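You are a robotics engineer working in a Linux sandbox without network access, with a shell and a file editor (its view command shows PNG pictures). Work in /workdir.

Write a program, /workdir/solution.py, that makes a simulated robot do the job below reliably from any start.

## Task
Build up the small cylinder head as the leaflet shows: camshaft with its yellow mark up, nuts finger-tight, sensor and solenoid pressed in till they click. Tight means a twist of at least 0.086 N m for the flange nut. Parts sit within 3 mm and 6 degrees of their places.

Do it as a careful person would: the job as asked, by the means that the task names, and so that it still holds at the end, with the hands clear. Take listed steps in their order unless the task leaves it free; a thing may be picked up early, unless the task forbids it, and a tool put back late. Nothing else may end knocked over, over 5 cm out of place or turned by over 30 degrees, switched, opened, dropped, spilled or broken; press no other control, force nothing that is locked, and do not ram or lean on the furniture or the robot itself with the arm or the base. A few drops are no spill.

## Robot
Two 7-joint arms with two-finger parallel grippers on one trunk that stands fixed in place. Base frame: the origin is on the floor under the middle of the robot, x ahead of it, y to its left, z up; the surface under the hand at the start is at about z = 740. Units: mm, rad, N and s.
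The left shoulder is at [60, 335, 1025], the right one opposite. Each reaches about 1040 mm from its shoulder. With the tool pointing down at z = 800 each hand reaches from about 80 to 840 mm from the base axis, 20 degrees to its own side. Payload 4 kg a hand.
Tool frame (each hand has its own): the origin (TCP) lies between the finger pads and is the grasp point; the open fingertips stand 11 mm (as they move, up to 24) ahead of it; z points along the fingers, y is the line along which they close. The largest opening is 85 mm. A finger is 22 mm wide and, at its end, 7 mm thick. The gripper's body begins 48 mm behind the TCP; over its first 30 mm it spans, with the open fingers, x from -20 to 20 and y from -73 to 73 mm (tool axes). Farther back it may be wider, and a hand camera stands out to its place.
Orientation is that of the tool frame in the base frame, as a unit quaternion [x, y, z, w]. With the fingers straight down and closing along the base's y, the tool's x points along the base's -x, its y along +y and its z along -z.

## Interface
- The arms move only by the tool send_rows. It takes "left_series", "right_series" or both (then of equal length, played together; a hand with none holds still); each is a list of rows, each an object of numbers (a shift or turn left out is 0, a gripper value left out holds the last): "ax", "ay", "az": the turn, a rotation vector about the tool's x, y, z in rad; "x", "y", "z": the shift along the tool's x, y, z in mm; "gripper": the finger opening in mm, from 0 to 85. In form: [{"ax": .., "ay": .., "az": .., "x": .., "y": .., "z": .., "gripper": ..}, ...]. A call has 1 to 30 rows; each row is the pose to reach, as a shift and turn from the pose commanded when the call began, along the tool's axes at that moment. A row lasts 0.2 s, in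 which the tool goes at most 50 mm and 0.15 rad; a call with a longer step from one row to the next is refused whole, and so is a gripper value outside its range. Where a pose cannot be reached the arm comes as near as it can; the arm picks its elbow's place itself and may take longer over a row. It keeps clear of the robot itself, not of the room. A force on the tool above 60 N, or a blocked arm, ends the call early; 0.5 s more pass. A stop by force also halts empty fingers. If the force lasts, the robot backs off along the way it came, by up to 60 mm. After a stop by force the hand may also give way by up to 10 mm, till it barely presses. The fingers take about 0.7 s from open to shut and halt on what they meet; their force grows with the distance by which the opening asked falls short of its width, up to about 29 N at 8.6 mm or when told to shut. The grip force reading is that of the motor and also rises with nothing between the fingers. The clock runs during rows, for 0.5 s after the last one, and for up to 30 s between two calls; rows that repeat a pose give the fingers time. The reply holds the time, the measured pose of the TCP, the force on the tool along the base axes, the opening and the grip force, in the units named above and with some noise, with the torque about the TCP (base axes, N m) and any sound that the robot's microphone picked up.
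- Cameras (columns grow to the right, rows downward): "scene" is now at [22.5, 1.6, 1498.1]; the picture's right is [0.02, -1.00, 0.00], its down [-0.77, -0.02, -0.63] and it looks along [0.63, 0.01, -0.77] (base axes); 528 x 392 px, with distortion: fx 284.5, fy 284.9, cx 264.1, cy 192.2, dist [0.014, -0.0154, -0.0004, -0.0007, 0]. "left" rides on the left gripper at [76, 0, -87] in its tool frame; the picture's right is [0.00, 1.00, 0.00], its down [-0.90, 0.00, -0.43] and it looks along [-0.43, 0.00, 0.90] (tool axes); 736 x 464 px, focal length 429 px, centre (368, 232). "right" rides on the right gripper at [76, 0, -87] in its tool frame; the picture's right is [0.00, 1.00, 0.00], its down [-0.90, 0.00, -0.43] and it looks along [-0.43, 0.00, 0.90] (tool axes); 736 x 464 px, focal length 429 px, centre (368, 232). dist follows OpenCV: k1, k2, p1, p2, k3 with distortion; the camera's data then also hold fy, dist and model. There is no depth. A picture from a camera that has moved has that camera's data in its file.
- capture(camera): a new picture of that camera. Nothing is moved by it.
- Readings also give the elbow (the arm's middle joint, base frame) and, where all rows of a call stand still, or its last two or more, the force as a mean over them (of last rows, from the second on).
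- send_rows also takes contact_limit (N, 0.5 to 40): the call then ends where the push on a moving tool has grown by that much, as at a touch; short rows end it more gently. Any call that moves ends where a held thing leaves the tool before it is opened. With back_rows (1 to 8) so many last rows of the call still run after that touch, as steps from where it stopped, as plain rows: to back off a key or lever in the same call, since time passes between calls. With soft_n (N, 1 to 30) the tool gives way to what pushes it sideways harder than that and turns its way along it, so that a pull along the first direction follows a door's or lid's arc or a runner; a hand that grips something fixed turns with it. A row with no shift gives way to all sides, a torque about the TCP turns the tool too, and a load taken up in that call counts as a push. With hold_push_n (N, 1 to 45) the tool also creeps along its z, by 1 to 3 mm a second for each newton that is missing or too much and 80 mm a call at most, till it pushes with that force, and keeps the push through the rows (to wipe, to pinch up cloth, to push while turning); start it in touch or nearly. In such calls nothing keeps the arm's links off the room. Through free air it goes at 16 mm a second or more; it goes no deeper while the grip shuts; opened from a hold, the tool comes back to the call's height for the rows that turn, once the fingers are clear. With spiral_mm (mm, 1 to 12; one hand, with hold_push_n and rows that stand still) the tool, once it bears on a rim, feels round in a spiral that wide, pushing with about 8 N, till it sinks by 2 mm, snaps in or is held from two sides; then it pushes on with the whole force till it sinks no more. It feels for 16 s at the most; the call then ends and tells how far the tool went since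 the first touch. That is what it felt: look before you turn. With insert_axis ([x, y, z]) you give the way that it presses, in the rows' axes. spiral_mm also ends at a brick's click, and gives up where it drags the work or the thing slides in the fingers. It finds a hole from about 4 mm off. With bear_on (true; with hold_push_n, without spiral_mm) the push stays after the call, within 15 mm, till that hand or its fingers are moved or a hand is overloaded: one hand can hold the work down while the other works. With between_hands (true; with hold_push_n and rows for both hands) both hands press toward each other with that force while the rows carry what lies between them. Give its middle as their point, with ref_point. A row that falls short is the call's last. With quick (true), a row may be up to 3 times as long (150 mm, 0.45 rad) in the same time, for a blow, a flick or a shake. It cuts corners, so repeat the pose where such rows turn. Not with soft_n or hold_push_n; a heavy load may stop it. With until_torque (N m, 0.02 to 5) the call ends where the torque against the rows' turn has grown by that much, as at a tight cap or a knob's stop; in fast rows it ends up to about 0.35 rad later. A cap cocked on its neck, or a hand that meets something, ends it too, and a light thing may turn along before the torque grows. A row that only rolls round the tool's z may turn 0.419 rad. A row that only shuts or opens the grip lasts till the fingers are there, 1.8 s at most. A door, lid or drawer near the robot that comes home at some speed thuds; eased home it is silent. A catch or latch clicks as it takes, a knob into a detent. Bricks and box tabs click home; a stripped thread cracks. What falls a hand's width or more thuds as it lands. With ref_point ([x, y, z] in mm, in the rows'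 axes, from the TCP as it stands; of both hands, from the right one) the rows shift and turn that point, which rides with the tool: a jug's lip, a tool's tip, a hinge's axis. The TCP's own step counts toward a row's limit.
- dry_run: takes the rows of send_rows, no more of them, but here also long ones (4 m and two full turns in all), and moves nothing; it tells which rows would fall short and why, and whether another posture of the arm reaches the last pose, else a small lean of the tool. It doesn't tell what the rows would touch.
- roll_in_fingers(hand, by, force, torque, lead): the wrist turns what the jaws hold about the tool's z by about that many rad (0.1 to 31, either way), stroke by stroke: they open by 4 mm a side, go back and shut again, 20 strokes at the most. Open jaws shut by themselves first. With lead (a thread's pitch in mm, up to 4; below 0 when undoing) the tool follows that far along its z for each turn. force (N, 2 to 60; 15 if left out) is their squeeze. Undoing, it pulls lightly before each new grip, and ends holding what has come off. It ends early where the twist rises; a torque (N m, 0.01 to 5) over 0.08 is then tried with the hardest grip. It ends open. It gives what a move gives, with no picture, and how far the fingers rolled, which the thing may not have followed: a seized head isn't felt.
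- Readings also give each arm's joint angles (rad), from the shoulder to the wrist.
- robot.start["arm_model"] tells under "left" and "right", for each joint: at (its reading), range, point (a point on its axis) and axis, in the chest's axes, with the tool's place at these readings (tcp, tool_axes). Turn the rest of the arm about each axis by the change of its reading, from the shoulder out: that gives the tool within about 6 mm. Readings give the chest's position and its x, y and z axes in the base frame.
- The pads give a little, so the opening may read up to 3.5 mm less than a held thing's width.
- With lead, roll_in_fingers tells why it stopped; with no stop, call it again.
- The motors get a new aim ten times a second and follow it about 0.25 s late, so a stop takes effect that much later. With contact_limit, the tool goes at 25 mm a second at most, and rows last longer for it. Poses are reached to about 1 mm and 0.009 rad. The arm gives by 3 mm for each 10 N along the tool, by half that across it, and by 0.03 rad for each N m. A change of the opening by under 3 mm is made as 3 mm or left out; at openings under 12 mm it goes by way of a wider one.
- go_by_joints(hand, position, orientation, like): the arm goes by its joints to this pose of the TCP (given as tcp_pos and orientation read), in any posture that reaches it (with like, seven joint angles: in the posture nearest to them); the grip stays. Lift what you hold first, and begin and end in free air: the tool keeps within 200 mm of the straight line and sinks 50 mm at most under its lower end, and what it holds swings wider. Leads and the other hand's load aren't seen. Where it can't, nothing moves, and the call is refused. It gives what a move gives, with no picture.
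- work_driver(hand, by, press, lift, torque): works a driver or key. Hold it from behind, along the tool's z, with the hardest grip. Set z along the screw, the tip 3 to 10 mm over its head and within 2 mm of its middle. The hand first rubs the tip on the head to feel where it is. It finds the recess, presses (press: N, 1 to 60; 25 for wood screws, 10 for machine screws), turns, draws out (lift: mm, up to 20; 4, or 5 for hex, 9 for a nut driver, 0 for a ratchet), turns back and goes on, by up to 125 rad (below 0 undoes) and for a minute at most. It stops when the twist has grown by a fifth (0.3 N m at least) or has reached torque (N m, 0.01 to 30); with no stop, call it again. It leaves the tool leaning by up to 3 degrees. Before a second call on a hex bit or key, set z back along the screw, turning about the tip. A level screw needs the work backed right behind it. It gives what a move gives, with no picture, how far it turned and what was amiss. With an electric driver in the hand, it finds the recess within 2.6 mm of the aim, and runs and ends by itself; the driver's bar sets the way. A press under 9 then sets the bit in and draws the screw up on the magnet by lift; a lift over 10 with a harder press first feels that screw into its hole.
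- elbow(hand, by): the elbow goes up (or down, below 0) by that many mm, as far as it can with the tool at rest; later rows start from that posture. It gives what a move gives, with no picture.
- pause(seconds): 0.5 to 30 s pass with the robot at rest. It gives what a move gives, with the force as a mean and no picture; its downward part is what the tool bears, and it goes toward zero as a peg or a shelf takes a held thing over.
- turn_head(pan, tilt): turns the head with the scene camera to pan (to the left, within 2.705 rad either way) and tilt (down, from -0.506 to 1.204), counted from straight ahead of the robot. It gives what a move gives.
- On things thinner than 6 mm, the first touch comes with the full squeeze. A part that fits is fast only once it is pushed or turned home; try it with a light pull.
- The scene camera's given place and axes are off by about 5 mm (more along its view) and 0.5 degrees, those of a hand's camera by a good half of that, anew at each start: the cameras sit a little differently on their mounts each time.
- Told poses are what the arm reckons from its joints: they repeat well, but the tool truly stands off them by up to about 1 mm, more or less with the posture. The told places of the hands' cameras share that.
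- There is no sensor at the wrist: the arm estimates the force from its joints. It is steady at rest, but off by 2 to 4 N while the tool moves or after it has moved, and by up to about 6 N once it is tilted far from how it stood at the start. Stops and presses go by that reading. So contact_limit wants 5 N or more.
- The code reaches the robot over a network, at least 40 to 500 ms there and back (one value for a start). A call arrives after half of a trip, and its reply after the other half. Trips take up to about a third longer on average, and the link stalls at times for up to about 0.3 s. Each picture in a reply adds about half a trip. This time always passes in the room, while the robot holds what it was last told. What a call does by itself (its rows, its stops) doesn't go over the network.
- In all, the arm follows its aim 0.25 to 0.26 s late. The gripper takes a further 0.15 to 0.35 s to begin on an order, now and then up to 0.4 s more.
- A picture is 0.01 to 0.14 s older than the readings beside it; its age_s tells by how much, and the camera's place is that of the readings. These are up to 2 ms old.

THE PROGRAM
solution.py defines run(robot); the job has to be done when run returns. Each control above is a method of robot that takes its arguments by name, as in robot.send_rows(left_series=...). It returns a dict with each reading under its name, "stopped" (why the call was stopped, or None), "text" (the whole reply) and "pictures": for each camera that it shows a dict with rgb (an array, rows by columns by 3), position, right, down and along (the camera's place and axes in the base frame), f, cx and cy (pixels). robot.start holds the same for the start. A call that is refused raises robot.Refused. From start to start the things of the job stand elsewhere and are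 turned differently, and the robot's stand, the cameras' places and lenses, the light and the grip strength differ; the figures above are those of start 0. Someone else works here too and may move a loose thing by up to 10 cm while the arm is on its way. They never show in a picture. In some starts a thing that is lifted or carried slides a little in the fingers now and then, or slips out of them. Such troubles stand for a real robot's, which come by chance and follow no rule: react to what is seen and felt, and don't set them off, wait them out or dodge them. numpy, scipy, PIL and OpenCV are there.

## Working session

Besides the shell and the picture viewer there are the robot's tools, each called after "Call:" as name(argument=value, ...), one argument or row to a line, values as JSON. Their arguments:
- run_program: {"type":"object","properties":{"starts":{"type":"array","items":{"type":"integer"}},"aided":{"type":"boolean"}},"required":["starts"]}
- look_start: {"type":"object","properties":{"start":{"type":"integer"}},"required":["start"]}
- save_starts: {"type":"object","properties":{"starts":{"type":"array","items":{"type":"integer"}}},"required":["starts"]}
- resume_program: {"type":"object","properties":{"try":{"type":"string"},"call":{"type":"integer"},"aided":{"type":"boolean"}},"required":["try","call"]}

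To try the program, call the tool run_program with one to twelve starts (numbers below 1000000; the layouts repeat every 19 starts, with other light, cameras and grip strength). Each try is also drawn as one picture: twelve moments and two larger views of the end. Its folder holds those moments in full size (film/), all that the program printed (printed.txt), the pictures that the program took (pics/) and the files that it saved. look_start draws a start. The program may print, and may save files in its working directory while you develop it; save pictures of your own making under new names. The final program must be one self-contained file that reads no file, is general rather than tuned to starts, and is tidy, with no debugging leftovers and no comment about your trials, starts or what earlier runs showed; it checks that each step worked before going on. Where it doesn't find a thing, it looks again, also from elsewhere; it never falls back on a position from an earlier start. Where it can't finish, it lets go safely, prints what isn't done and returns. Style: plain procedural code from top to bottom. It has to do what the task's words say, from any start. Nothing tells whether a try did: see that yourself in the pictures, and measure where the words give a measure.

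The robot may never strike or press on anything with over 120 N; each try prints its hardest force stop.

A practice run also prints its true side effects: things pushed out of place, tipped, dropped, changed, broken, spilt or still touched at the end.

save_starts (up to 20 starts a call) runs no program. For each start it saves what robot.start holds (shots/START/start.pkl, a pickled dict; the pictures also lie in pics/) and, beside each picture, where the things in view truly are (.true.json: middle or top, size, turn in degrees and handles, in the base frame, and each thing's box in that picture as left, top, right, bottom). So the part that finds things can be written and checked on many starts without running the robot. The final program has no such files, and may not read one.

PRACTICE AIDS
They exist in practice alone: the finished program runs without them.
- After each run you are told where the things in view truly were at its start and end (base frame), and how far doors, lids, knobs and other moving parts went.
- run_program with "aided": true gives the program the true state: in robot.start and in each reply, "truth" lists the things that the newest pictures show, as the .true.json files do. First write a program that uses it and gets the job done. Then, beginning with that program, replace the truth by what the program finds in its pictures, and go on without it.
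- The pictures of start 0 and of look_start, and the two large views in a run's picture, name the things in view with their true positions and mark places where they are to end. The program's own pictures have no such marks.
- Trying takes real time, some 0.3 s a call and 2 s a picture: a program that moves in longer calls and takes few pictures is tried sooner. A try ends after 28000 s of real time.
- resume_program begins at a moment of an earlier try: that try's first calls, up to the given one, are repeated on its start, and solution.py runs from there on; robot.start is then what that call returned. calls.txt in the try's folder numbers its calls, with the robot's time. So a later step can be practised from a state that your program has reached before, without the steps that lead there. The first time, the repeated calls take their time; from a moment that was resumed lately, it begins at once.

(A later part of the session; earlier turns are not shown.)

View /tmp/a.png

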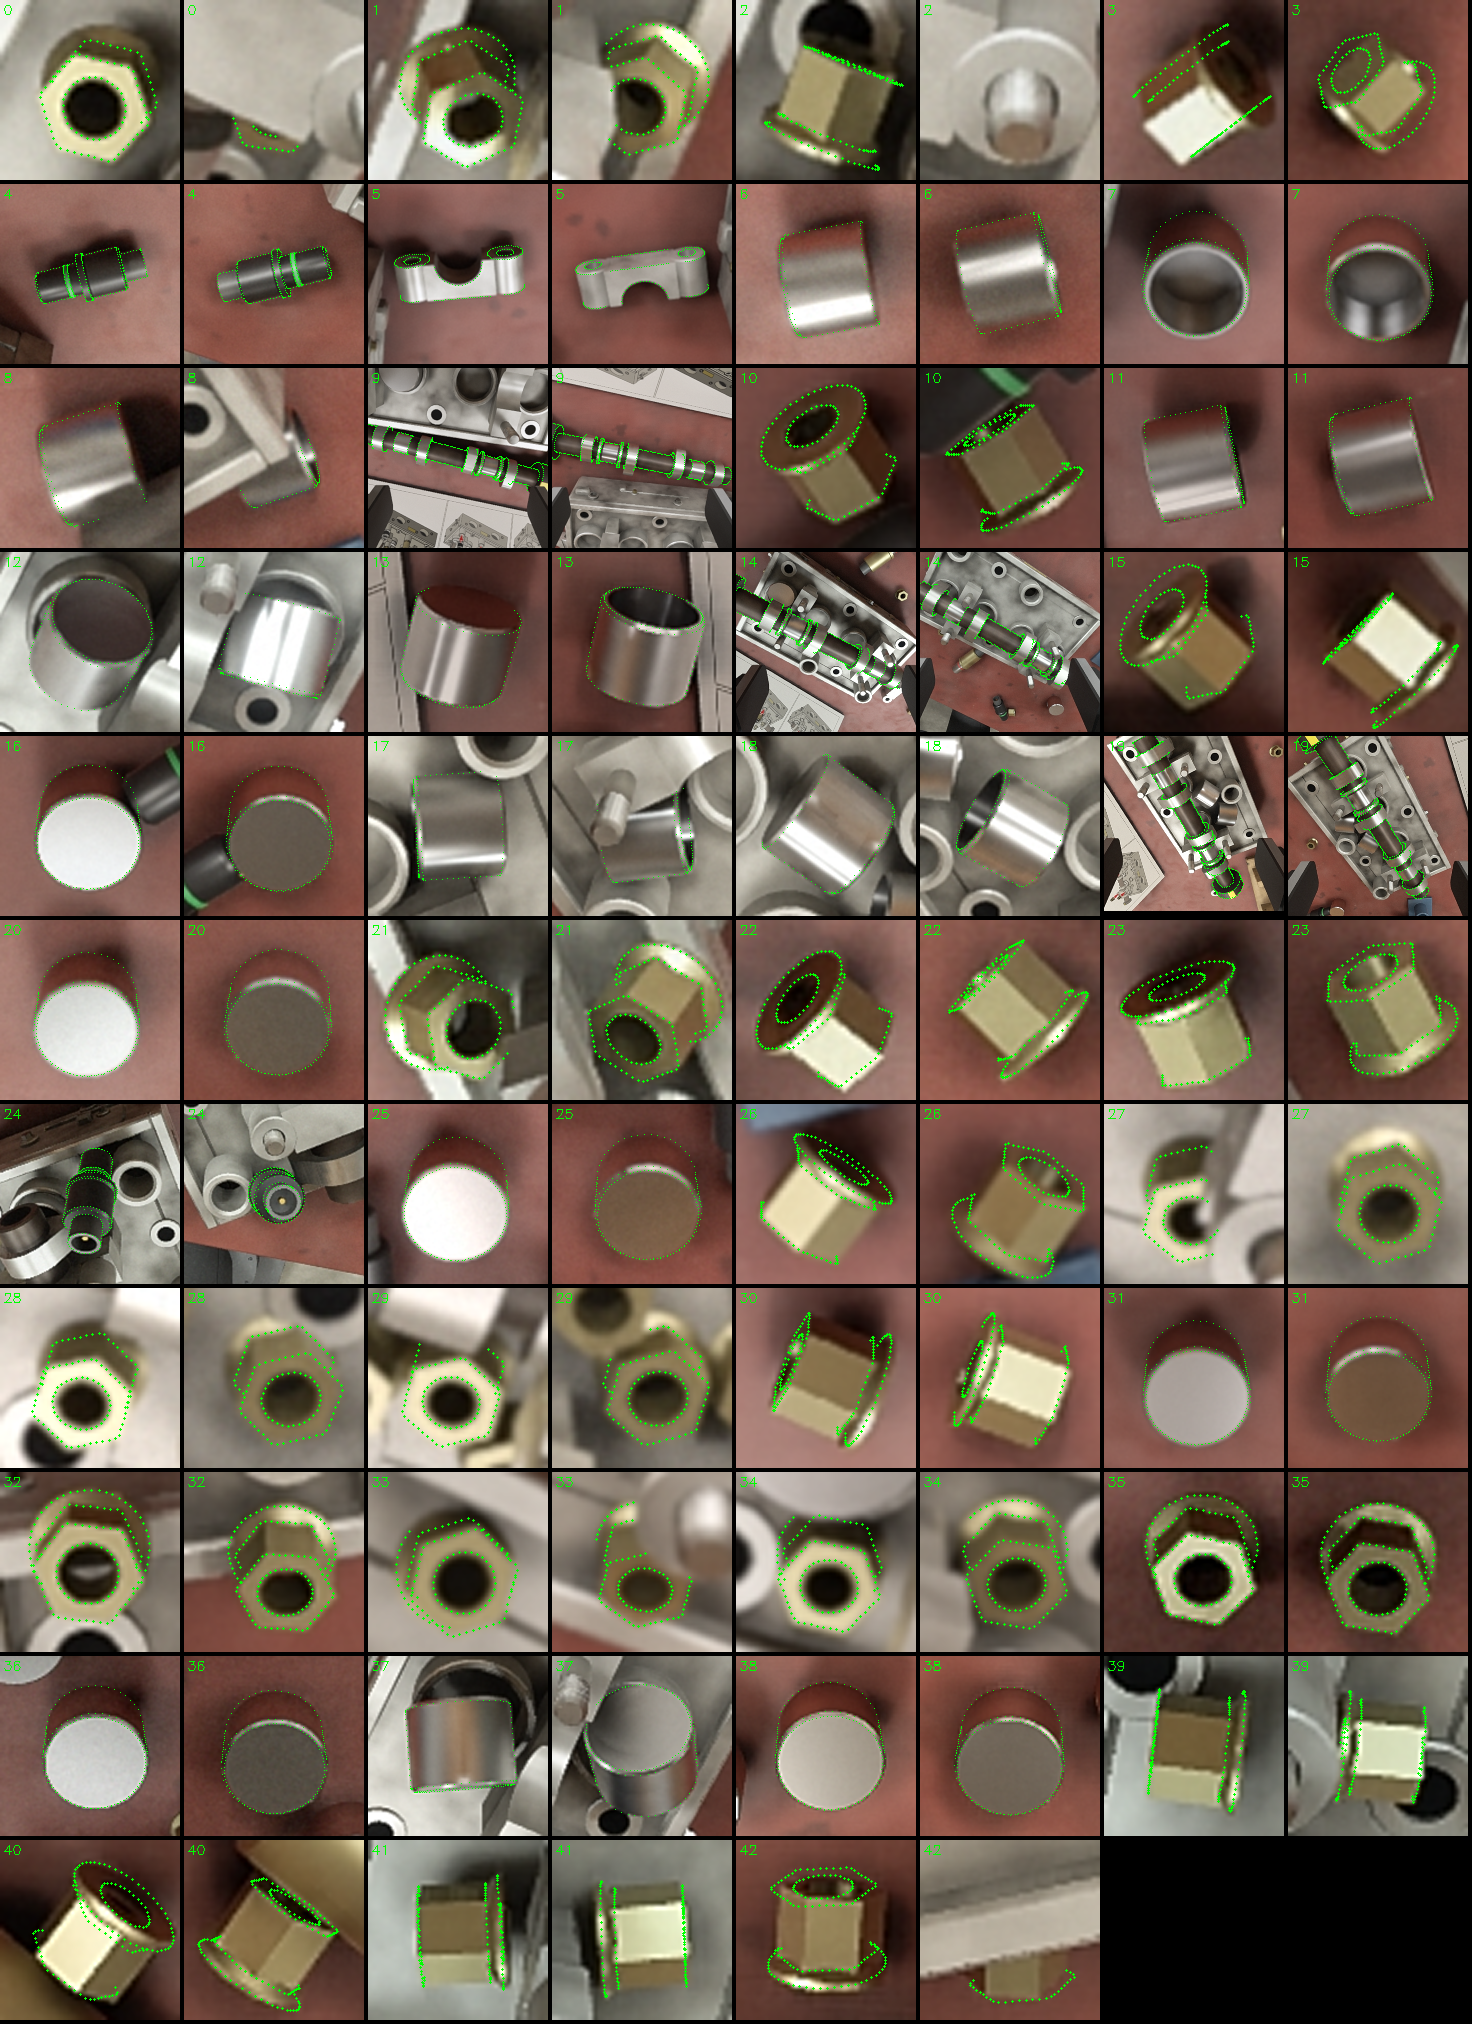

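```bash
cd /workdir/dev; wc -l s[0-9]_*.py devlib.py ex7.py; cat build.sh; cat s0_*.py s1_shapes.py
```

```text
  213 s1_shapes.py
  267 s2_sight.py
  183 s3_find.py
   83 s3_hunt.py
  163 s4_motion.py
  234 s5_plan.py
   87 s6_look.py
  277 s7_handle.py
   51 s8_main.py
   33 devlib.py
   52 ex7.py
 1643 total
#!/bin/sh
# build.sh [extra main file]
cd /workdir/dev; cat s[0-9]_*.py devlib.py $1 > ../solution.py; python3 -m py_compile ../solution.py
"""Builds up the small cylinder head: tappets, camshaft, caps, nuts, solenoid and sensor.

Every thing is found by laying its drawn edges over the hand cameras' pictures. Each part is
measured again in the fingers, set into its place by feel and then checked by sight.
Poses are 4 x 4 matrices in the base frame; lengths are in mm, angles in rad.
"""
from functools import cache

import cv2
import numpy as np
from numpy import pi
from numpy.linalg import inv, norm
from scipy.spatial.transform import Rotation

# ---------------------------------------------------------------- poses

TABLE = 740.0
HANDS = ("left", "right")


def shift(x=0.0, y=0.0, z=0.0):
    pose = np.eye(4)
    pose[:3, 3] = x, y, z
    return pose


def turn(x=0.0, y=0.0, z=0.0):
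    pose = np.eye(4)
    pose[:3, :3] = Rotation.from_rotvec([x, y, z]).as_matrix()
    return pose


def apply(pose, points):
    return np.asarray(points, float) @ pose[:3, :3].T + pose[:3, 3]


def pointing(point, yaw, tilt=0.0, roll=0.0):
    """Tool pose with the fingers down and the camera looking towards yaw; tilt leans them that way."""
    return shift(*point) @ turn(z=yaw) @ turn(y=-tilt) @ turn(x=roll) @ turn(y=pi)


def angles_of(pose):
    yaw, pitch, roll = Rotation.from_matrix((pose @ turn(y=pi))[:3, :3]).as_euler("ZYX")
    return np.array([yaw, -pitch, roll])


def heading(vector):
    return np.arctan2(vector[1], vector[0])


def wrap(angle):
    return (angle + pi) % (2 * pi) - pi


def angle_between(a, b):
    return np.arccos(np.clip(a @ b / norm(a) / norm(b), -1, 1))


def cross(a, b):
    return np.array([a[1] * b[2] - a[2] * b[1], a[2] * b[0] - a[0] * b[2], a[0] * b[1] - a[1] * b[0]])


# ---------------------------------------------------------------- shapes of the things
# A shape has solids (upright rods and blocks), the edges that show in a picture, and the rods
# whose side outlines show.

def rod(z0, z1, radius, x=0.0, y=0.0):
    return {"round": True, "middle": np.array([x, y, (z0 + z1) / 2]),
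            "half": np.array([radius, radius, (z1 - z0) / 2])}


def block(x0, x1, y0, y1, z0, z1):
    low, high = np.array([x0, y0, z0], float), np.array([x1, y1, z1], float)
    return {"round": False, "middle": (low + high) / 2, "half": np.abs(high - low) / 2}


def ring(z, radius, x=0.0, y=0.0, pitch=1.5):
    a = np.linspace(0, 2 * pi, max(16, int(2 * pi * radius / pitch)), endpoint=False) + 0.03
    return np.stack([x + radius * np.cos(a), y + radius * np.sin(a), z + 0 * a, -np.sin(a), np.cos(a), 0 * a], 1)


def line(a, b, pitch=1.5):
    a, b = np.array(a, float), np.array(b, float)
    count = max(2, int(norm(b - a) / pitch))
    points = a + (b - a) * (np.arange(count)[:, None] + 0.5) / count
    return np.hstack([points, np.tile((b - a) / norm(b - a), (count, 1))])


def chain(corners, pitch=1.5):
    return np.vstack([line(a, b, pitch) for a, b in zip(corners, corners[1:])])


def rectangle(x0, x1, y0, y1, z, pitch=1.5):
    return chain([(x0, y0, z), (x1, y0, z), (x1, y1, z), (x0, y1, z), (x0, y0, z)], pitch)


def corners_of(solid):
    """Points whose hull is the solid."""
    if solid["round"]:
        around = [(np.cos(a), np.sin(a)) for a in np.arange(12) * pi / 6]
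    else:
        around = [(-1, -1), (-1, 1), (1, 1), (1, -1)]
    return solid["middle"] + solid["half"] * np.array([(x, y, z) for x, y in around for z in (-1, 1)])


def shape(solids, edges, outlined=()):
    corners, edges = np.vstack([corners_of(solid) for solid in solids]), np.vstack(edges)
    return {"solids": list(solids), "edges": edges, "outlined": list(outlined), "corners": corners,
            "points": np.vstack([edges[:, :3], corners]), "middle": (corners.min(0) + corners.max(0)) / 2}


def stepped(steps, more_solids=(), more_edges=(), pitch=1.5):
    """A turned part from its steps (from, to, radius)."""
    rods = [rod(*step) for step in steps]
    rings = [ring(z, radius, pitch=pitch) for z0, z1, radius in steps for z in (z0, z1)]
    return shape(rods + list(more_solids), rings + list(more_edges), rods)


def plug_shape(length):
    return stepped([(1.15, 15.45, 8.26), (15.45, 17.55, 8.44), (17.55, 23, 8.26), (23, 26, 12.42),
                    (26, length - 12, 11.35), (length - 11, length, 7.35)],
                   [rod(0, 2, 6.9), rod(26, length - 11, 10.4)], [ring(0, 6.9), ring(length - 11, 10.4, pitch=3)])


# The head's frame: x along the camshaft, towards the sensor's corner; z up from the table.
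CAM_Y, CAM_Z, CAP_TOP, STUD_TOP, BORE_TOP, PORT_TOP = 14.0, 99.0, 119.0, 127.0, 72.0, 84.0
BORES = [(x, CAM_Y) for x in (-81, -29, 29, 81)]
SADDLES = [(x, CAM_Y) for x in (-55, 55)]
STUDS = [(x, y + side) for x, y in SADDLES for side in (-24, 24)]
PORTS = {"solenoid": (-5, -43), "sensor": (88, -43)}
BOLT_HOLES = [(90, 48), (0, 48), (-90, 48), (40, -43), (-88, -43)]
PLUG_LENGTH = {"solenoid": 68.0, "sensor": 56.0}

SHAPES = {
    "head": shape(
        [block(-112, 112, -66, 66, 0, 59), block(-116, 116, -66, 70, 0, 50)]
        + [block(-112, 112, 60 * s, 66 * s, 59, 63) for s in (-1, 1)]
        + [block(106 * s, 112 * s, -66, 66, 59, 63) for s in (-1, 1)]
        + [rod(59, 70.5, 18.4, x, y) for x, y in BORES]
        + [rod(59, 82.6, 12.7, x, y) for x, y in PORTS.values()]
        + [block(x - 9, x + 9, y - 33, y + 33, 59, CAM_Z) for x, y in SADDLES]
        + [rod(CAM_Z, STUD_TOP, 3.9, x, y) for x, y in STUDS],
        [rectangle(-111.9, 111.9, -65.9, 65.9, 63, 4)]
        + [ring(60, radius, x, y) for x, y in BOLT_HOLES for radius in (5.05, 9)]
        + [ring(z, radius, x, y, 3) for x, y in BORES for z, radius in ((71.7, 18.45), (70.5, 15.15))]
        + [ring(z, radius, x, y, 2) for x, y in PORTS.values() for z, radius in ((83.7, 12.7), (82.6, 8.55))]
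        + [rectangle(x - 9.1, x + 9.1, y + 12.1 * s, y + 33.1 * s, CAM_Z, 4) for x, y in SADDLES for s in (-1, 1)]
        + [ring(STUD_TOP, 2.8, x, y) for x, y in STUDS]),
    "tappet": stepped([(0.9, 22.9, 15)], [rod(0, 24, 14.2)], [ring(24, 14.2, pitch=1)], pitch=2),
    # The camshaft's z runs along it, away from the flange; its x points to the yellow mark.
    "camshaft": stepped(
        [(-129.5, -118, 20.8), (-118, -87, 11.5), (-68.8, -66, 15.5), (-66, -44, 11.9), (-44, -41.2, 15.5),
         (-23, 23, 11.5), (46.4, 63.6, 11.9), (87, 99.7, 11.5)],
        [rod(-118, 99, 11.4)] + [rod(z - 6, z + 6, 16) for z in (-81, -29, 29, 81)]
        + [rod(z - 6, z + 6, 10, y=y) for z, y in ((-81, -12.5), (-29, 12.5), (29, -12.5), (81, 12.5))],
        [ring(z + side, 16, pitch=2.5) for z in (-81, -29, 29, 81) for side in (-6.1, 6.1)], pitch=2.5),
    "cap": shape(
        [block(-9, 9, -24, 24, 0, 19.6)] + [rod(0, 19.4, 9.1, y=y) for y in (-24, 24)],
        [ring(z, radius, y=y, pitch=1.2) for y in (-24, 24) for z, radius in ((20, 4.38), (19.3, 9.1), (0, 4.38), (0, 9.1))]
        + [line([x, -15, 19.6], [x, 15, 19.6], 1.2) for x in (-9.07, 9.07)]
        + [chain([(x, 12 * np.cos(a), 12 * np.sin(a)) for a in np.linspace(0, pi, 13)]) for x in (-9.07, 9.07)]),
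    "nut": shape([rod(0, 0.4, 8.48), rod(0, 12, 6.6)],
                 [ring(12, 4.2, pitch=0.8), ring(0, 4.2, pitch=0.8), ring(0.2, 8.48, pitch=1),
                  chain([(7.6 * np.cos(a), 7.6 * np.sin(a), 12) for a in np.arange(7) * pi / 3], 0.9),
                  chain([(7.6 * np.cos(a), 7.6 * np.sin(a), 2.1) for a in np.arange(7) * pi / 3], 0.9)]),
    "solenoid": plug_shape(PLUG_LENGTH["solenoid"]),
    "sensor": plug_shape(PLUG_LENGTH["sensor"]),
    "stand": shape([block(-60, 60, -25, 25, 0, 6)] + [rod(6, 31, 12.6, x) for x in (-35, 35)],
                   [rectangle(-60, 60, -25, 25, 6, 3)] + [ring(31, r, x) for x in (-35, 35) for r in (9, 12.6)]),
    "rest": shape([block(-85, 85, -35, 35, 0, 8)]
                  + [block(x - 6, x + 6, y - 6, y + 6, 8, 46) for x in (-55, 55) for y in (-24, 24)],
                  [rectangle(-85, 85, -35, 35, 8, 3)]),
    # The leaflet's frame lies in the middle of its lower edge; it leans back towards its y.
    "leaflet": shape(
        [block(-210, 210, y, 254, 0, 1.08 * y) for y in range(2, 203, 5)],
        [line([-210, 0, 2], [210, 0, 2], 4)] + [line([x, 0, 2], [x, 202, 218], 4) for x in (-210, 210)]),
}


def fingertip(gap):
    """How far the fingertips stand ahead of the TCP at this opening."""
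    return np.sqrt(57.5 ** 2 - (gap / 2 - 5.5) ** 2) - 33.1


def finger_pads(gap):
    tip = fingertip(gap)
    return [block(-11, 11, side * gap / 2, side * (gap / 2 + 7), tip - 38, tip) for side in (-1, 1)]


def gripper_solids(gap):
    tip = fingertip(gap)
    solids = [block(-20, 20, -42, 42, -100, -48), rod(-300, -100, 40), block(60, 101, -17, 17, -120, -80),
              block(35, 70, -8, 8, -130, -103), block(-56, -30, -17, 17, -123, -84),
              block(35, 82, -47, 47, -166, -143)]
    for side in (-1, 1):
        inner = side * gap / 2
        solids += [block(-8, 8, inner, inner + side * 13.5, tip - 38, tip - 6),
                   block(-14, 14, inner, inner + side * 33, tip - 60, tip - 42),
                   block(-19, 19, inner, inner + side * 17, tip - 60, tip - 36),
                   block(-19, 19, side * min(gap / 2, 10), side * (62 + gap / 6), -96, tip - 60)]
    return solids + finger_pads(gap)


def finger_edges(gap):
    tip, edges = fingertip(gap), []
    for side in (-1, 1):
        y = side * gap / 2
        edges += [line([-6, y, tip], [5, y, tip], 0.6), line([-10.9, y, tip - 6], [-10.9, y, tip - 30], 1),
                  line([10.9, y + side * 6.7, tip - 5], [10.9, y + side * 6.7, tip - 12], 0.7),
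                  line([9.6, y + side * 1.5, tip - 1.3], [9.6, y + side * 5.7, tip - 1.3], 0.4)]
    return np.vstack(edges)

cat: 's0_*.py': No such file or directory
```

```bash
cd /workdir/dev; cat s2_sight.py s3_find.py
```

```text
# ---------------------------------------------------------------- what the program knows

CAMERA_LEAN = np.arctan2(0.4289, 0.9033)
CAMERA_IN_TOOL = shift(76, 0, -87) @ turn(y=-CAMERA_LEAN) @ turn(z=pi / 2)

STATE = {"robot": None, "reply": None, "dropped at": None}
ARMS = {hand: {"shoulder": np.array([60.0, 335.0 * side, 1025.0]), "side": side,
               "camera": CAMERA_IN_TOOL, "mount": np.eye(4), "held": None, "in_hand": None} for hand, side in zip(HANDS, (1, -1))}
THINGS = []  # each has a kind, a pose (None while it is held) and, once it is in the head, a seat
TABLE_GRID = np.stack(np.meshgrid(np.arange(150.0, 1050, 10), np.arange(-700.0, 700, 10), TABLE), -1)[:, :, 0]
BARE = np.zeros(TABLE_GRID.shape[:2], bool)  # where the table was last seen bare


def of_kind(kind):
    return [thing for thing in THINGS if thing["kind"] == kind]


def the(kind):
    return next(iter(of_kind(kind)), None)


def tool_pose(hand):
    pose = shift(*STATE["reply"][hand + "_tcp_pos"])
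    pose[:3, :3] = Rotation.from_quat(STATE["reply"][hand + "_orientation"]).as_matrix()
    return pose


def finger_gap(hand):
    return STATE["reply"][hand + "_finger_gap"]


# ---------------------------------------------------------------- pictures

def told_place(picture):
    told = shift(*picture["position"])
    told[:3, :3] = Rotation.from_matrix(np.stack([picture[k] for k in ("right", "down", "along")], 1)).as_matrix()
    return told


def shot_from(picture, hand, gap):
    """A hand camera's picture with all that is needed to measure in it."""
    told = told_place(picture)
    colours = np.asarray(picture["rgb"], np.float32)
    shot = {"hand": hand, "gap": gap, "told": told, "tool": told @ inv(ARMS[hand]["camera"]), "f": picture["f"],
            "centre": np.array([picture["cx"], picture["cy"]]), "colours": cv2.GaussianBlur(colours, (0, 0), 0.7)}
    smooth = cv2.GaussianBlur(colours, (0, 0), 1.2)
    shot["slopes"] = np.stack([cv2.Sobel(smooth, -1, 1, 0), cv2.Sobel(smooth, -1, 0, 1)], 2) / 8
    covered = silhouette(shot, gripper_solids(gap), shot["tool"])
    if ARMS[hand]["held"]:
        covered |= silhouette(shot, SHAPES[ARMS[hand]["held"]["kind"]]["solids"], shot["tool"] @ ARMS[hand]["in_hand"])
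    shot["covered"] = cv2.dilate(covered, np.ones((7, 7), np.uint8))
    return shot


def take_shot(hand):
    reply = STATE["robot"].capture(camera=hand)
    dev_shot(hand, reply)  # dev
    return shot_from(reply["pictures"][hand], hand, finger_gap(hand))


def camera_of(shot):
    return shot["told"] @ ARMS[shot["hand"]]["mount"]


def project(shot, points):
    local = apply(inv(camera_of(shot)), points)
    return local[..., :2] / np.maximum(local[..., 2:], 5.0) * shot["f"] + shot["centre"]


def on_level(shot, pixels, z):
    """The points at height z that these pixels show."""
    camera = camera_of(shot)
    flat = (np.asarray(pixels, float) - shot["centre"]) / shot["f"]
    rays = flat @ camera[:3, :2].T + camera[:3, 2]
    return camera[:3, 3] + rays * (z - camera[2, 3]) / np.minimum(rays[..., 2:], -1e-3)


def silhouette(shot, solids, pose):
    mask = np.zeros(shot["colours"].shape[:2], np.uint8)
    for solid in solids:
        points = apply(pose, corners_of(solid))
        if apply(inv(camera_of(shot)), points)[:, 2].min() > 10:
            cv2.fillConvexPoly(mask, cv2.convexHull(np.round(project(shot, points)).astype(np.int32)), 1)
    return mask


def hidden(points, eye, solids):
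    """Which points have one of the solids between them and the eye."""
    rays = eye - points
    rays[np.abs(rays) < 1e-6] = 1e-6
    result = np.zeros(len(points), bool)
    for solid in solids:
        start, half = points - solid["middle"], solid["half"] - 0.25
        a, b = (-half - start) / rays, (half - start) / rays
        enter, leave = np.minimum(a, b), np.maximum(a, b)
        if solid["round"]:
            speed, along = (rays[:, :2] ** 2).sum(1), (start[:, :2] * rays[:, :2]).sum(1)
            root = np.sqrt(np.maximum(along ** 2 - speed * ((start[:, :2] ** 2).sum(1) - half[0] ** 2), 0))
            enter[:, 0], leave[:, 0] = (-along - root) / speed, (-along + root) / speed
        result |= np.maximum(enter.max(1), 0) < np.minimum(leave.min(1), 1)
    return result


def visible_edges(form, pose, shot, others=None):
    """The shape's edges that should show. Without others, it lies in the fingers and only they cover it."""
    eye = camera_of(shot)[:3, 3]
    local_eye, edges = apply(inv(pose), eye), [form["edges"]]
    for solid in form["outlined"]:
        towards, (radius, _, half) = (local_eye - solid["middle"])[:2], solid["half"]
        for side in (-1, 1):
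            a = heading(towards) + side * np.arccos(min(1, radius / norm(towards)))
            point = solid["middle"] + [radius * np.cos(a), radius * np.sin(a), 0]
            edges.append(line(point - [0, 0, half], point + [0, 0, half]))
    edges = np.vstack(edges)
    points = apply(pose, edges[:, :3])
    pixels = project(shot, points)
    rows, columns = shot["covered"].shape
    shown = (pixels > 4).all(1) & (pixels < [columns - 5, rows - 5]).all(1)
    shown &= ~hidden(edges[:, :3], local_eye, form["solids"])
    if others is None:
        in_front = [(shot["tool"], finger_pads(shot["gap"] - 1.5))]
    else:
        in_front = [(thing["pose"], SHAPES[thing["kind"]]["solids"]) for thing in others]
        shown &= sample(shot["covered"], pixels) == 0
    for place, solids in in_front:
        back = inv(place)
        shown[shown] = ~hidden(apply(back, points[shown]), apply(back, eye), solids)
    return edges[shown]


def sample(image, pixels):
    pixels = np.clip(np.round(pixels), 0, [image.shape[1] - 1, image.shape[0] - 1]).astype(int)
    return image[pixels[..., 1], pixels[..., 0]]


def in_picture(edges, pose, shot):
    """Edge points in the camera's frame, their pixels and the edges' normals there."""
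    local = inv(camera_of(shot)) @ pose
    points, tangents = apply(local, edges[:, :3]), edges[:, 3:] @ local[:3, :3].T
    flat = points[:, :2] / points[:, 2:]
    normals = (tangents[:, :2] - flat * tangents[:, 2:])[:, ::-1] * [1, -1]
    return points, flat * shot["f"] + shot["centre"], normals / (norm(normals, axis=1, keepdims=True) + 1e-9)


def edge_equations(edges, pose, shot, reach):
    """For each edge point: how it moves with a twist in the camera's frame, how far off the
    picture's edge lies (within reach pixels), and how clear that edge is."""
    points, pixels, normals = in_picture(edges, pose, shot)
    steps = np.arange(-reach - 1, reach + 1.01, 0.5)
    profiles = 0
    for aside in (-1, 0, 1):
        at = (pixels + aside * normals[:, ::-1] * [-1, 1])[:, None] + steps[:, None] * normals[:, None]
        profiles = profiles + cv2.remap(shot["colours"], at.astype(np.float32), None, cv2.INTER_LINEAR) / 3
    slope = norm(profiles[:, 2:] - profiles[:, :-2], axis=2) / np.sqrt(3)
    steps, before, here, after = steps[2:-2], slope[:, :-2], slope[:, 1:-1], slope[:, 2:]
    peaks = here * (here >= before) * (here > after) * np.exp(-0.5 * (steps / (0.6 * reach)) ** 2)
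    pick = np.arange(len(edges)), peaks.argmax(1)
    a, b, c = before[pick], here[pick], after[pick]
    offsets = steps[pick[1]] + 0.25 * np.clip((a - c) / np.minimum(a - 2 * b + c, -1e-6), -1, 1)
    clarity = np.clip((b - 2) / 12, 0, 1) * (peaks.max(1) > 0)
    depth = points[:, 2:]
    gain = np.hstack([normals, -(normals * points[:, :2]).sum(1, keepdims=True) / depth]) * shot["f"] / depth
    return np.hstack([gain, np.cross(points, gain)]), offsets, clarity


def robust_step(matrix, offsets, clarity, reach, slack, so_far):
    """The least-squares step that heeds no stray edges and keeps within about the slack."""
    step = np.zeros(len(slack))
    for scale in (reach, reach / 2, reach / 4, reach / 4):
        weights = 0.25 * clarity / (1 + ((offsets - matrix @ step) / max(scale, 0.5)) ** 2)
        step = np.linalg.solve((matrix.T * weights) @ matrix + np.diag(slack ** -2.0),
                               (matrix.T * weights) @ offsets - so_far / slack ** 2)
    return step


def twist_seen(frame, shot):
    """Turns a twist in this frame into one in the camera's frame."""
    local = inv(camera_of(shot)) @ frame
    axes = local[:3, :3]
    return np.block([[axes, np.cross(local[:3, 3], axes.T).T], [np.zeros((3, 3)), axes]])


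def twisted(pose, frame, twist):
    return frame @ shift(*twist[:3]) @ turn(*twist[3:]) @ inv(frame) @ pose


def fit(form, pose, shots, slack, others=None, axes=np.eye(4), reaches=(4, 3, 2, 2)):
    """Lays the shape onto the pictures. Slack is how far it may shift along and turn about the
    axes. Gives the pose and the share of its edges that the pictures bear out."""
    slack, so_far = np.maximum(slack, 1e-5), np.zeros(6)
    for number, reach in enumerate(reaches):
        if number in (0, len(reaches) - 2):
            views = [(shot, visible_edges(form, pose, shot, others)) for shot in shots]
        if sum(len(edges) for _, edges in views) < 25 * len(shots):
            return pose, 0.0
        frame, equations = axes.copy(), []
        frame[:3, 3] = apply(pose, form["middle"])
        for shot, edges in views:
            if len(edges):
                matrix, offsets, clarity = edge_equations(edges, pose, shot, reach)
                equations.append((matrix @ twist_seen(frame, shot), offsets, clarity))
        matrix, offsets, clarity = (np.concatenate(part) for part in zip(*equations))
        step = robust_step(matrix, offsets, clarity, reach, slack, so_far)
        pose, so_far = twisted(pose, frame, step), so_far + step
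    return pose, float(np.mean(clarity * np.exp(-0.5 * ((offsets - matrix @ step) / 0.7) ** 2)))


def best_match(form, pose, moves, shot, others=None):
    """Tries these moves on the shape; gives the pose whose edges the picture shows best, and how well."""
    edges = visible_edges(form, pose, shot, others)
    if len(edges) < 25:
        return pose, 0.0
    edges, poses = edges[::1 + len(edges) // 250], moves @ pose
    normals = in_picture(edges, pose, shot)[2].astype(np.float32)
    pixels = project(shot, edges[:, :3] @ poses[:, :3, :3].transpose(0, 2, 1) + poses[:, None, :3, 3])
    slopes = np.einsum("snac,na->snc", sample(shot["slopes"], pixels), normals)
    scores = np.minimum(norm(slopes, axis=2) / 20, 1).mean(1)
    return poses[scores.argmax()], float(scores.max())


def shifts(xs, ys, zs):
    """All the shifts by these amounts."""
    amounts = np.stack(np.meshgrid(xs, ys, zs), -1).reshape(-1, 3)
    moves = np.tile(np.eye(4), (len(amounts), 1, 1))
    moves[:, :3, 3] = amounts
    return moves


def slide(form, pose, shot, span, others):
    """Shifts the shape over the table, by up to span mm, to where it matches best."""
    pixel = norm(camera_of(shot)[:3, 3] - apply(pose, form["middle"])) / shot["f"]
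    steps = np.linspace(-span, span, 2 * int(span / pixel / 1.5) + 1)
    return best_match(form, pose, shifts(steps, steps, 0), shot, others)


def calibrate(hand, shots, head):
    """Finds how the camera truly sits on the hand, from views of the head and of the fingers."""
    form, count = SHAPES["head"], len(shots)
    slack = np.r_[[5] * 3, [0.02] * 3, 30, 30, 1, 1e-3, 1e-3, 0.3, [0.3, 0.3, 0.3, 5e-4, 5e-4, 5e-4] * count]
    so_far = np.zeros(len(slack))
    for number, shot in enumerate(shots):
        pose = max((slide(form, head @ turn(z=a), shot, 17, []) for a in (-0.025, 0, 0.025)), key=lambda f: f[1])[0]
        pose = fit(form, pose, [shot], (9, 9, 5, 0.01, 0.01, 0.1), [], reaches=(5, 4, 3, 2))[0]
        off = inv(head) @ pose
        so_far[12 + 6 * number:][:6] = np.r_[off[:3, 3], Rotation.from_matrix(off[:3, :3]).as_rotvec()]
    for attempt, reach in enumerate((3, 3, 4, 3, 2, 2)):
        equations = []
        for number, shot in enumerate(shots):
            own = slice(12 + 6 * number, 18 + 6 * number)
            pose = twisted(head, head, so_far[own])
            matrix, offsets, clarity = edge_equations(visible_edges(form, pose, shot, []), pose, shot, reach)
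            rows = np.zeros((len(matrix), len(slack)))
            rows[:, :6] = -matrix
            rows[:, 6:12] = rows[:, own] = matrix @ twist_seen(head, shot)
            equations.append((rows, offsets, clarity))
            if attempt >= 2:
                edges = finger_edges(shot["gap"])
                matrix, offsets, clarity = edge_equations(edges, shot["tool"], shot, reach)
                equations.append((np.pad(-matrix, ((0, 0), (0, len(slack) - 6))), offsets, clarity))
        matrix, offsets, clarity = (np.concatenate(part) for part in zip(*equations))
        step = robust_step(matrix, offsets, clarity, reach, slack, so_far)
        ARMS[hand]["mount"] = ARMS[hand]["mount"] @ shift(*step[:3]) @ turn(*step[3:6])
        head, so_far = twisted(head, head, step[6:12]), so_far + step
    dev("calibrated", hand, so_far[:3], np.degrees(so_far[3:6]), "head", head[:3, 3], np.degrees(heading(head[:3, 0])), "views", so_far[12:].reshape(-1, 6)[:, :3].ravel())  # dev
    return head, float(np.mean(clarity * np.exp(-0.5 * (offsets / 0.7) ** 2)))


# ---------------------------------------------------------------- finding the things

COUNTS = {"head": 1, "leaflet": 1, "stand": 1, "camshaft": 1, "solenoid": 1, "sensor": 1, "cap": 2, "tappet": 4, "nut": 4}
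ON_REST = shift(z=45) @ turn(y=pi / 2) @ turn(z=pi)


def outline(length, width, corner, z, offset):
    """Points round a rounded rectangle, offset outwards."""
    points = rectangle(-length / 2, length / 2, -width / 2, width / 2, z, (length + width) / 14)[:, :3]
    core = np.clip(points, [corner - length / 2, corner - width / 2, z], [length / 2 - corner, width / 2 - corner, z])
    return core + (points - core) / norm(points - core, axis=1, keepdims=True) * (corner + offset)


def lying(kind, pose, length, width, corner, z, turns):
    """One way for a thing to lie: its pose, and the patch that it then covers as seen from above."""
    margin = 2 + width / 16
    return {"kind": kind, "pose": pose, "z": z, "length": length, "width": width, "turns": turns,
            "yaws": [0.0] if length == width else np.arange(0, pi, pi / np.ceil(pi * length / 3 / margin)),
            "inside": np.vstack([outline(length, width, corner, z, -margin),
                                 outline(length - width / 2, width / 2, corner / 2, z, -margin / 2)]),
            "outside": outline(length, width, corner, z, 1 + margin)}


def lying_plug(kind):
    length = PLUG_LENGTH[kind]
    pose = shift(26 - length / 2, 0, 12.42) @ turn(y=pi / 2 + 1.1 / (length - 38)) @ shift(z=-26)
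    return lying(kind, pose, length, 22, 11, 12, (0, pi))


def leaning_leaflet():
    def along_edges(margin):
        corners = np.array([(-210, 130), (-210, 0), (210, 0), (210, 130)]) + margin * np.array([(-1, 0), (-1, -1), (1, -1), (1, 0)])
        points = chain([(*corner, 0) for corner in corners], 22)
        return np.stack([points[:, 0], points[:, 1] - 40, 1.08 * np.maximum(points[:, 1], 0)], 1)
    return {"kind": "leaflet", "pose": shift(y=-40), "z": 43, "length": 200, "width": 150, "turns": (0,),
            "yaws": np.arange(-0.85, 0.85, 0.07) - pi / 2, "inside": along_edges(-14), "outside": along_edges(14)}


WAYS = [lying("head", np.eye(4), 224, 132, 16, 63, (0, pi)), leaning_leaflet(),
        lying("stand", np.eye(4), 120, 50, 8, 6, (0,)), lying("camshaft", ON_REST, 170, 70, 10, 8, (0, pi)),
        lying_plug("solenoid"), lying_plug("sensor"), lying("cap", turn(z=pi / 2), 66, 18, 9, 19, (0,)),
        lying("tappet", np.eye(4), 30, 30, 15, 24, (0,)), lying("nut", np.eye(4), 17, 17, 8.5, 8, (0,))]


def usual_way(kind):
    return next(way["pose"] for way in WAYS if way["kind"] == kind)


def tints(shot):
    """Maps of what is not the red table, and of how blue, yellow and light it is beside the table."""
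    if "thing" not in shot:
        red, green, blue = np.log(shot["colours"] + 12).transpose(2, 0, 1)
        redness = red - 2 * green + blue
        table = redness > min(0.12, np.percentile(redness, 95))
        level = max(0.2, np.median(redness[table]))
        shot["yellow"], shot["light"] = (m - np.median(m[table]) for m in (green - blue, green))
        shot["blue"] = np.clip((blue - red - np.median((blue - red)[table]) - 0.5) / 0.15, 0, 1)
        shot["thing"] = np.clip((0.62 - redness / level) / 0.35, 0, 1) * (1 - shot["blue"])
        bare = cv2.morphologyEx(np.uint8(redness > 0.5 * level), cv2.MORPH_OPEN, np.ones((9, 9), np.uint8))
        _, labels, sizes, _ = cv2.connectedComponentsWithStats(bare)
        shot["bare"] = bare * (sizes[labels, cv2.CC_STAT_AREA] > 4000)
        shot["table"] = np.zeros_like(bare)
        if shot["bare"].any():
            cv2.fillConvexPoly(shot["table"], cv2.convexHull(cv2.findNonZero(np.uint8(shot["bare"]))), 1)
    return shot


def placed(but=None):
    return [thing for thing in THINGS if thing["pose"] is not None and thing is not but]


def shown_at(shot, points, covered):
    pixels = project(shot, points)
    rows, columns = covered.shape
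    return pixels, (pixels > 0).all(-1) & (pixels < [columns, rows]).all(-1) & (sample(covered, pixels) == 0)


def patches(way, shot, covered):
    """Where the picture shows a patch like this one, as poses on the table, the likeliest first."""
    strength = tints(shot)["blue" if way["kind"] == "stand" else "thing"]
    scale = shot["f"] / (camera_of(shot)[2, 3] - TABLE - way["z"])
    stride = max(2, int(scale * (1 + way["width"] / 16)))
    around = cv2.blur(strength, (1 + int(0.9 * way["width"] * scale),) * 2)
    wider = cv2.blur(strength, (1 + int(2.2 * way["width"] * scale),) * 2)
    rows, columns = np.nonzero(((around > 0.45) & (wider < 0.9) & (shot["table"] > covered))[::stride, ::stride])
    if not len(rows):
        return []
    places = on_level(shot, np.stack([columns, rows], 1) * stride, TABLE + way["z"]) - [0, 0, way["z"]]
    contrasts = []
    for yaw in way["yaws"]:
        means = []
        for points in (way["inside"], way["outside"]):
            pixels, shown = shown_at(shot, places[:, None] + apply(turn(z=yaw), points), covered)
            means.append((sample(strength, pixels) * shown).sum(1) / np.maximum(shown.sum(1), 1))
            means[0] = means[0] * (shown.mean(1) > 0.6)
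        contrasts.append(means[0] - means[1])
    best, yaws, found = np.max(contrasts, 0), np.array(way["yaws"])[np.argmax(contrasts, 0)], []
    while best.max() > (0.45 if way["length"] == way["width"] else 0.6) and len(found) < COUNTS[way["kind"]] + 2:
        k = best.argmax()
        found.append((shift(*places[k]) @ turn(z=yaws[k]), best[k]))
        best[norm(places - places[k], axis=1) < way["width"]] = 0
    return found


def floor_at(point, things):
    """How high a part lies here: on the table, or on the plate of the stand or the rest."""
    for thing in things:
        plate = SHAPES[thing["kind"]]["solids"][0]
        if thing["kind"] in ("stand", "rest") and (np.abs(apply(inv(thing["pose"]), point)) < plate["half"])[:2].all():
            return 2 * plate["half"][2]
    return 0.0


def measure(kind, pose, shot, others, span):
    """Fits a loose thing to the picture, searching by span mm. Gives its pose and how well it fits."""
    form = SHAPES[kind]
    middle = shift(*apply(pose, form["middle"]))
    pose = max((slide(form, middle @ turn(z=a) @ inv(middle) @ pose, shot, span, others)
                for a in ((-0.06, -0.03, 0, 0.03, 0.06) if kind == "camshaft" else (0,))), key=lambda f: f[1])[0]
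    tilt = 0.03 if kind in PLUG_LENGTH else 0.003
    turns = (-0.35, 0, 0.35) if kind == "nut" else (0,)
    return max((fit(form, pose @ turn(z=a), [shot], (4, 4, 0.7, tilt, tilt, 0.15), others) for a in turns), key=lambda f: f[1])


def has_its_colour(kind, pose, shot):
    if kind not in ("solenoid", "sensor", "cap"):
        return True
    pixels = project(shot, apply(pose, line([0, -12, 20], [0, 12, 20])[:, :3] if kind == "cap" else ring(35, 6)[:, :3]))
    yellow, light = (sample(tints(shot)[name], pixels).mean() for name in ("yellow", "light"))
    return kind == ("solenoid" if yellow > 0.05 else "cap" if light > 0.15 else "sensor")


def centre_of(thing):
    return apply(thing["pose"], SHAPES[thing["kind"]]["middle"])


def cover(covered, shot, thing):
    """Marks the thing's pixels as explained, unless other parts may lie on it."""
    if thing["kind"] not in ("stand", "rest"):
        covered |= cv2.dilate(silhouette(shot, SHAPES[thing["kind"]]["solids"], thing["pose"]), None)


def detect(shot, kinds, covered):
    """The loose things of these kinds that the picture shows where it is not yet explained."""
    others, found = [thing for thing in placed() if thing["kind"] in ("head", "leaflet")], []
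    for way in (way for way in WAYS if way["kind"] in kinds):
        kind = way["kind"]
        for place, contrast in patches(way, shot, covered):
            if sample(covered, project(shot, place[:3, 3] + [0, 0, way["z"]])):
                continue
            if way["width"] < 40:
                place = shift(z=floor_at(place[:3, 3], found + placed())) @ place
            pose, score = max((measure(kind, place @ turn(z=a) @ way["pose"], shot, others, 3 + way["length"] / 14)
                               for a in way["turns"]), key=lambda f: f[1])
            if score * contrast > (0.3 if way["length"] == way["width"] else 0.22) and has_its_colour(kind, pose, shot):
                found.append({"kind": kind, "pose": pose, "seat": None, "score": score, "contrast": contrast})
                cover(covered, shot, found[-1])
                if way["pose"] is ON_REST:
                    found.append({"kind": "rest", "pose": pose @ inv(ON_REST), "seat": None, "score": score, "contrast": contrast})
                    covered |= silhouette(shot, SHAPES["rest"]["solids"], found[-1]["pose"])
    return found


def in_view(thing, shot):
    return shown_at(shot, apply(thing["pose"], SHAPES[thing["kind"]]["corners"]), shot["covered"])[1].mean() > 0.9


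def note_things(shot, kinds):
    """Brings the list of things up to date with a picture from above."""
    stale = [thing for thing in placed() if thing["kind"] in kinds and thing["seat"] is None and in_view(thing, shot)]
    THINGS[:] = [thing for thing in THINGS if not any(thing is old for old in stale)]
    covered = shot["covered"].copy()
    for thing in placed():
        cover(covered, shot, thing)
    for thing in detect(shot, kinds, covered):
        THINGS[:] = [old for old in THINGS if not old["kind"] == thing["kind"] in ("stand", "rest")] + [thing]
    for thing in stale:
        if not sample(covered, project(shot, centre_of(thing))) and len(of_kind(thing["kind"])) < COUNTS[thing["kind"]]:
            if measure(thing["kind"], thing["pose"], shot, placed(), 3)[1] > 0.5:
                THINGS.append(thing)
    pixels, shown = shown_at(shot, TABLE_GRID, shot["covered"])
    BARE[shown] = sample(tints(shot)["bare"], pixels[shown]) > 0
    dev("   things", *["%s%s%.2f" % (t["kind"][:3], _f(np.round(centre_of(t)[:2])), t["score"]) for t in placed() if t["seat"] is None and t["kind"] in kinds and in_view(t, shot)])  # dev
```

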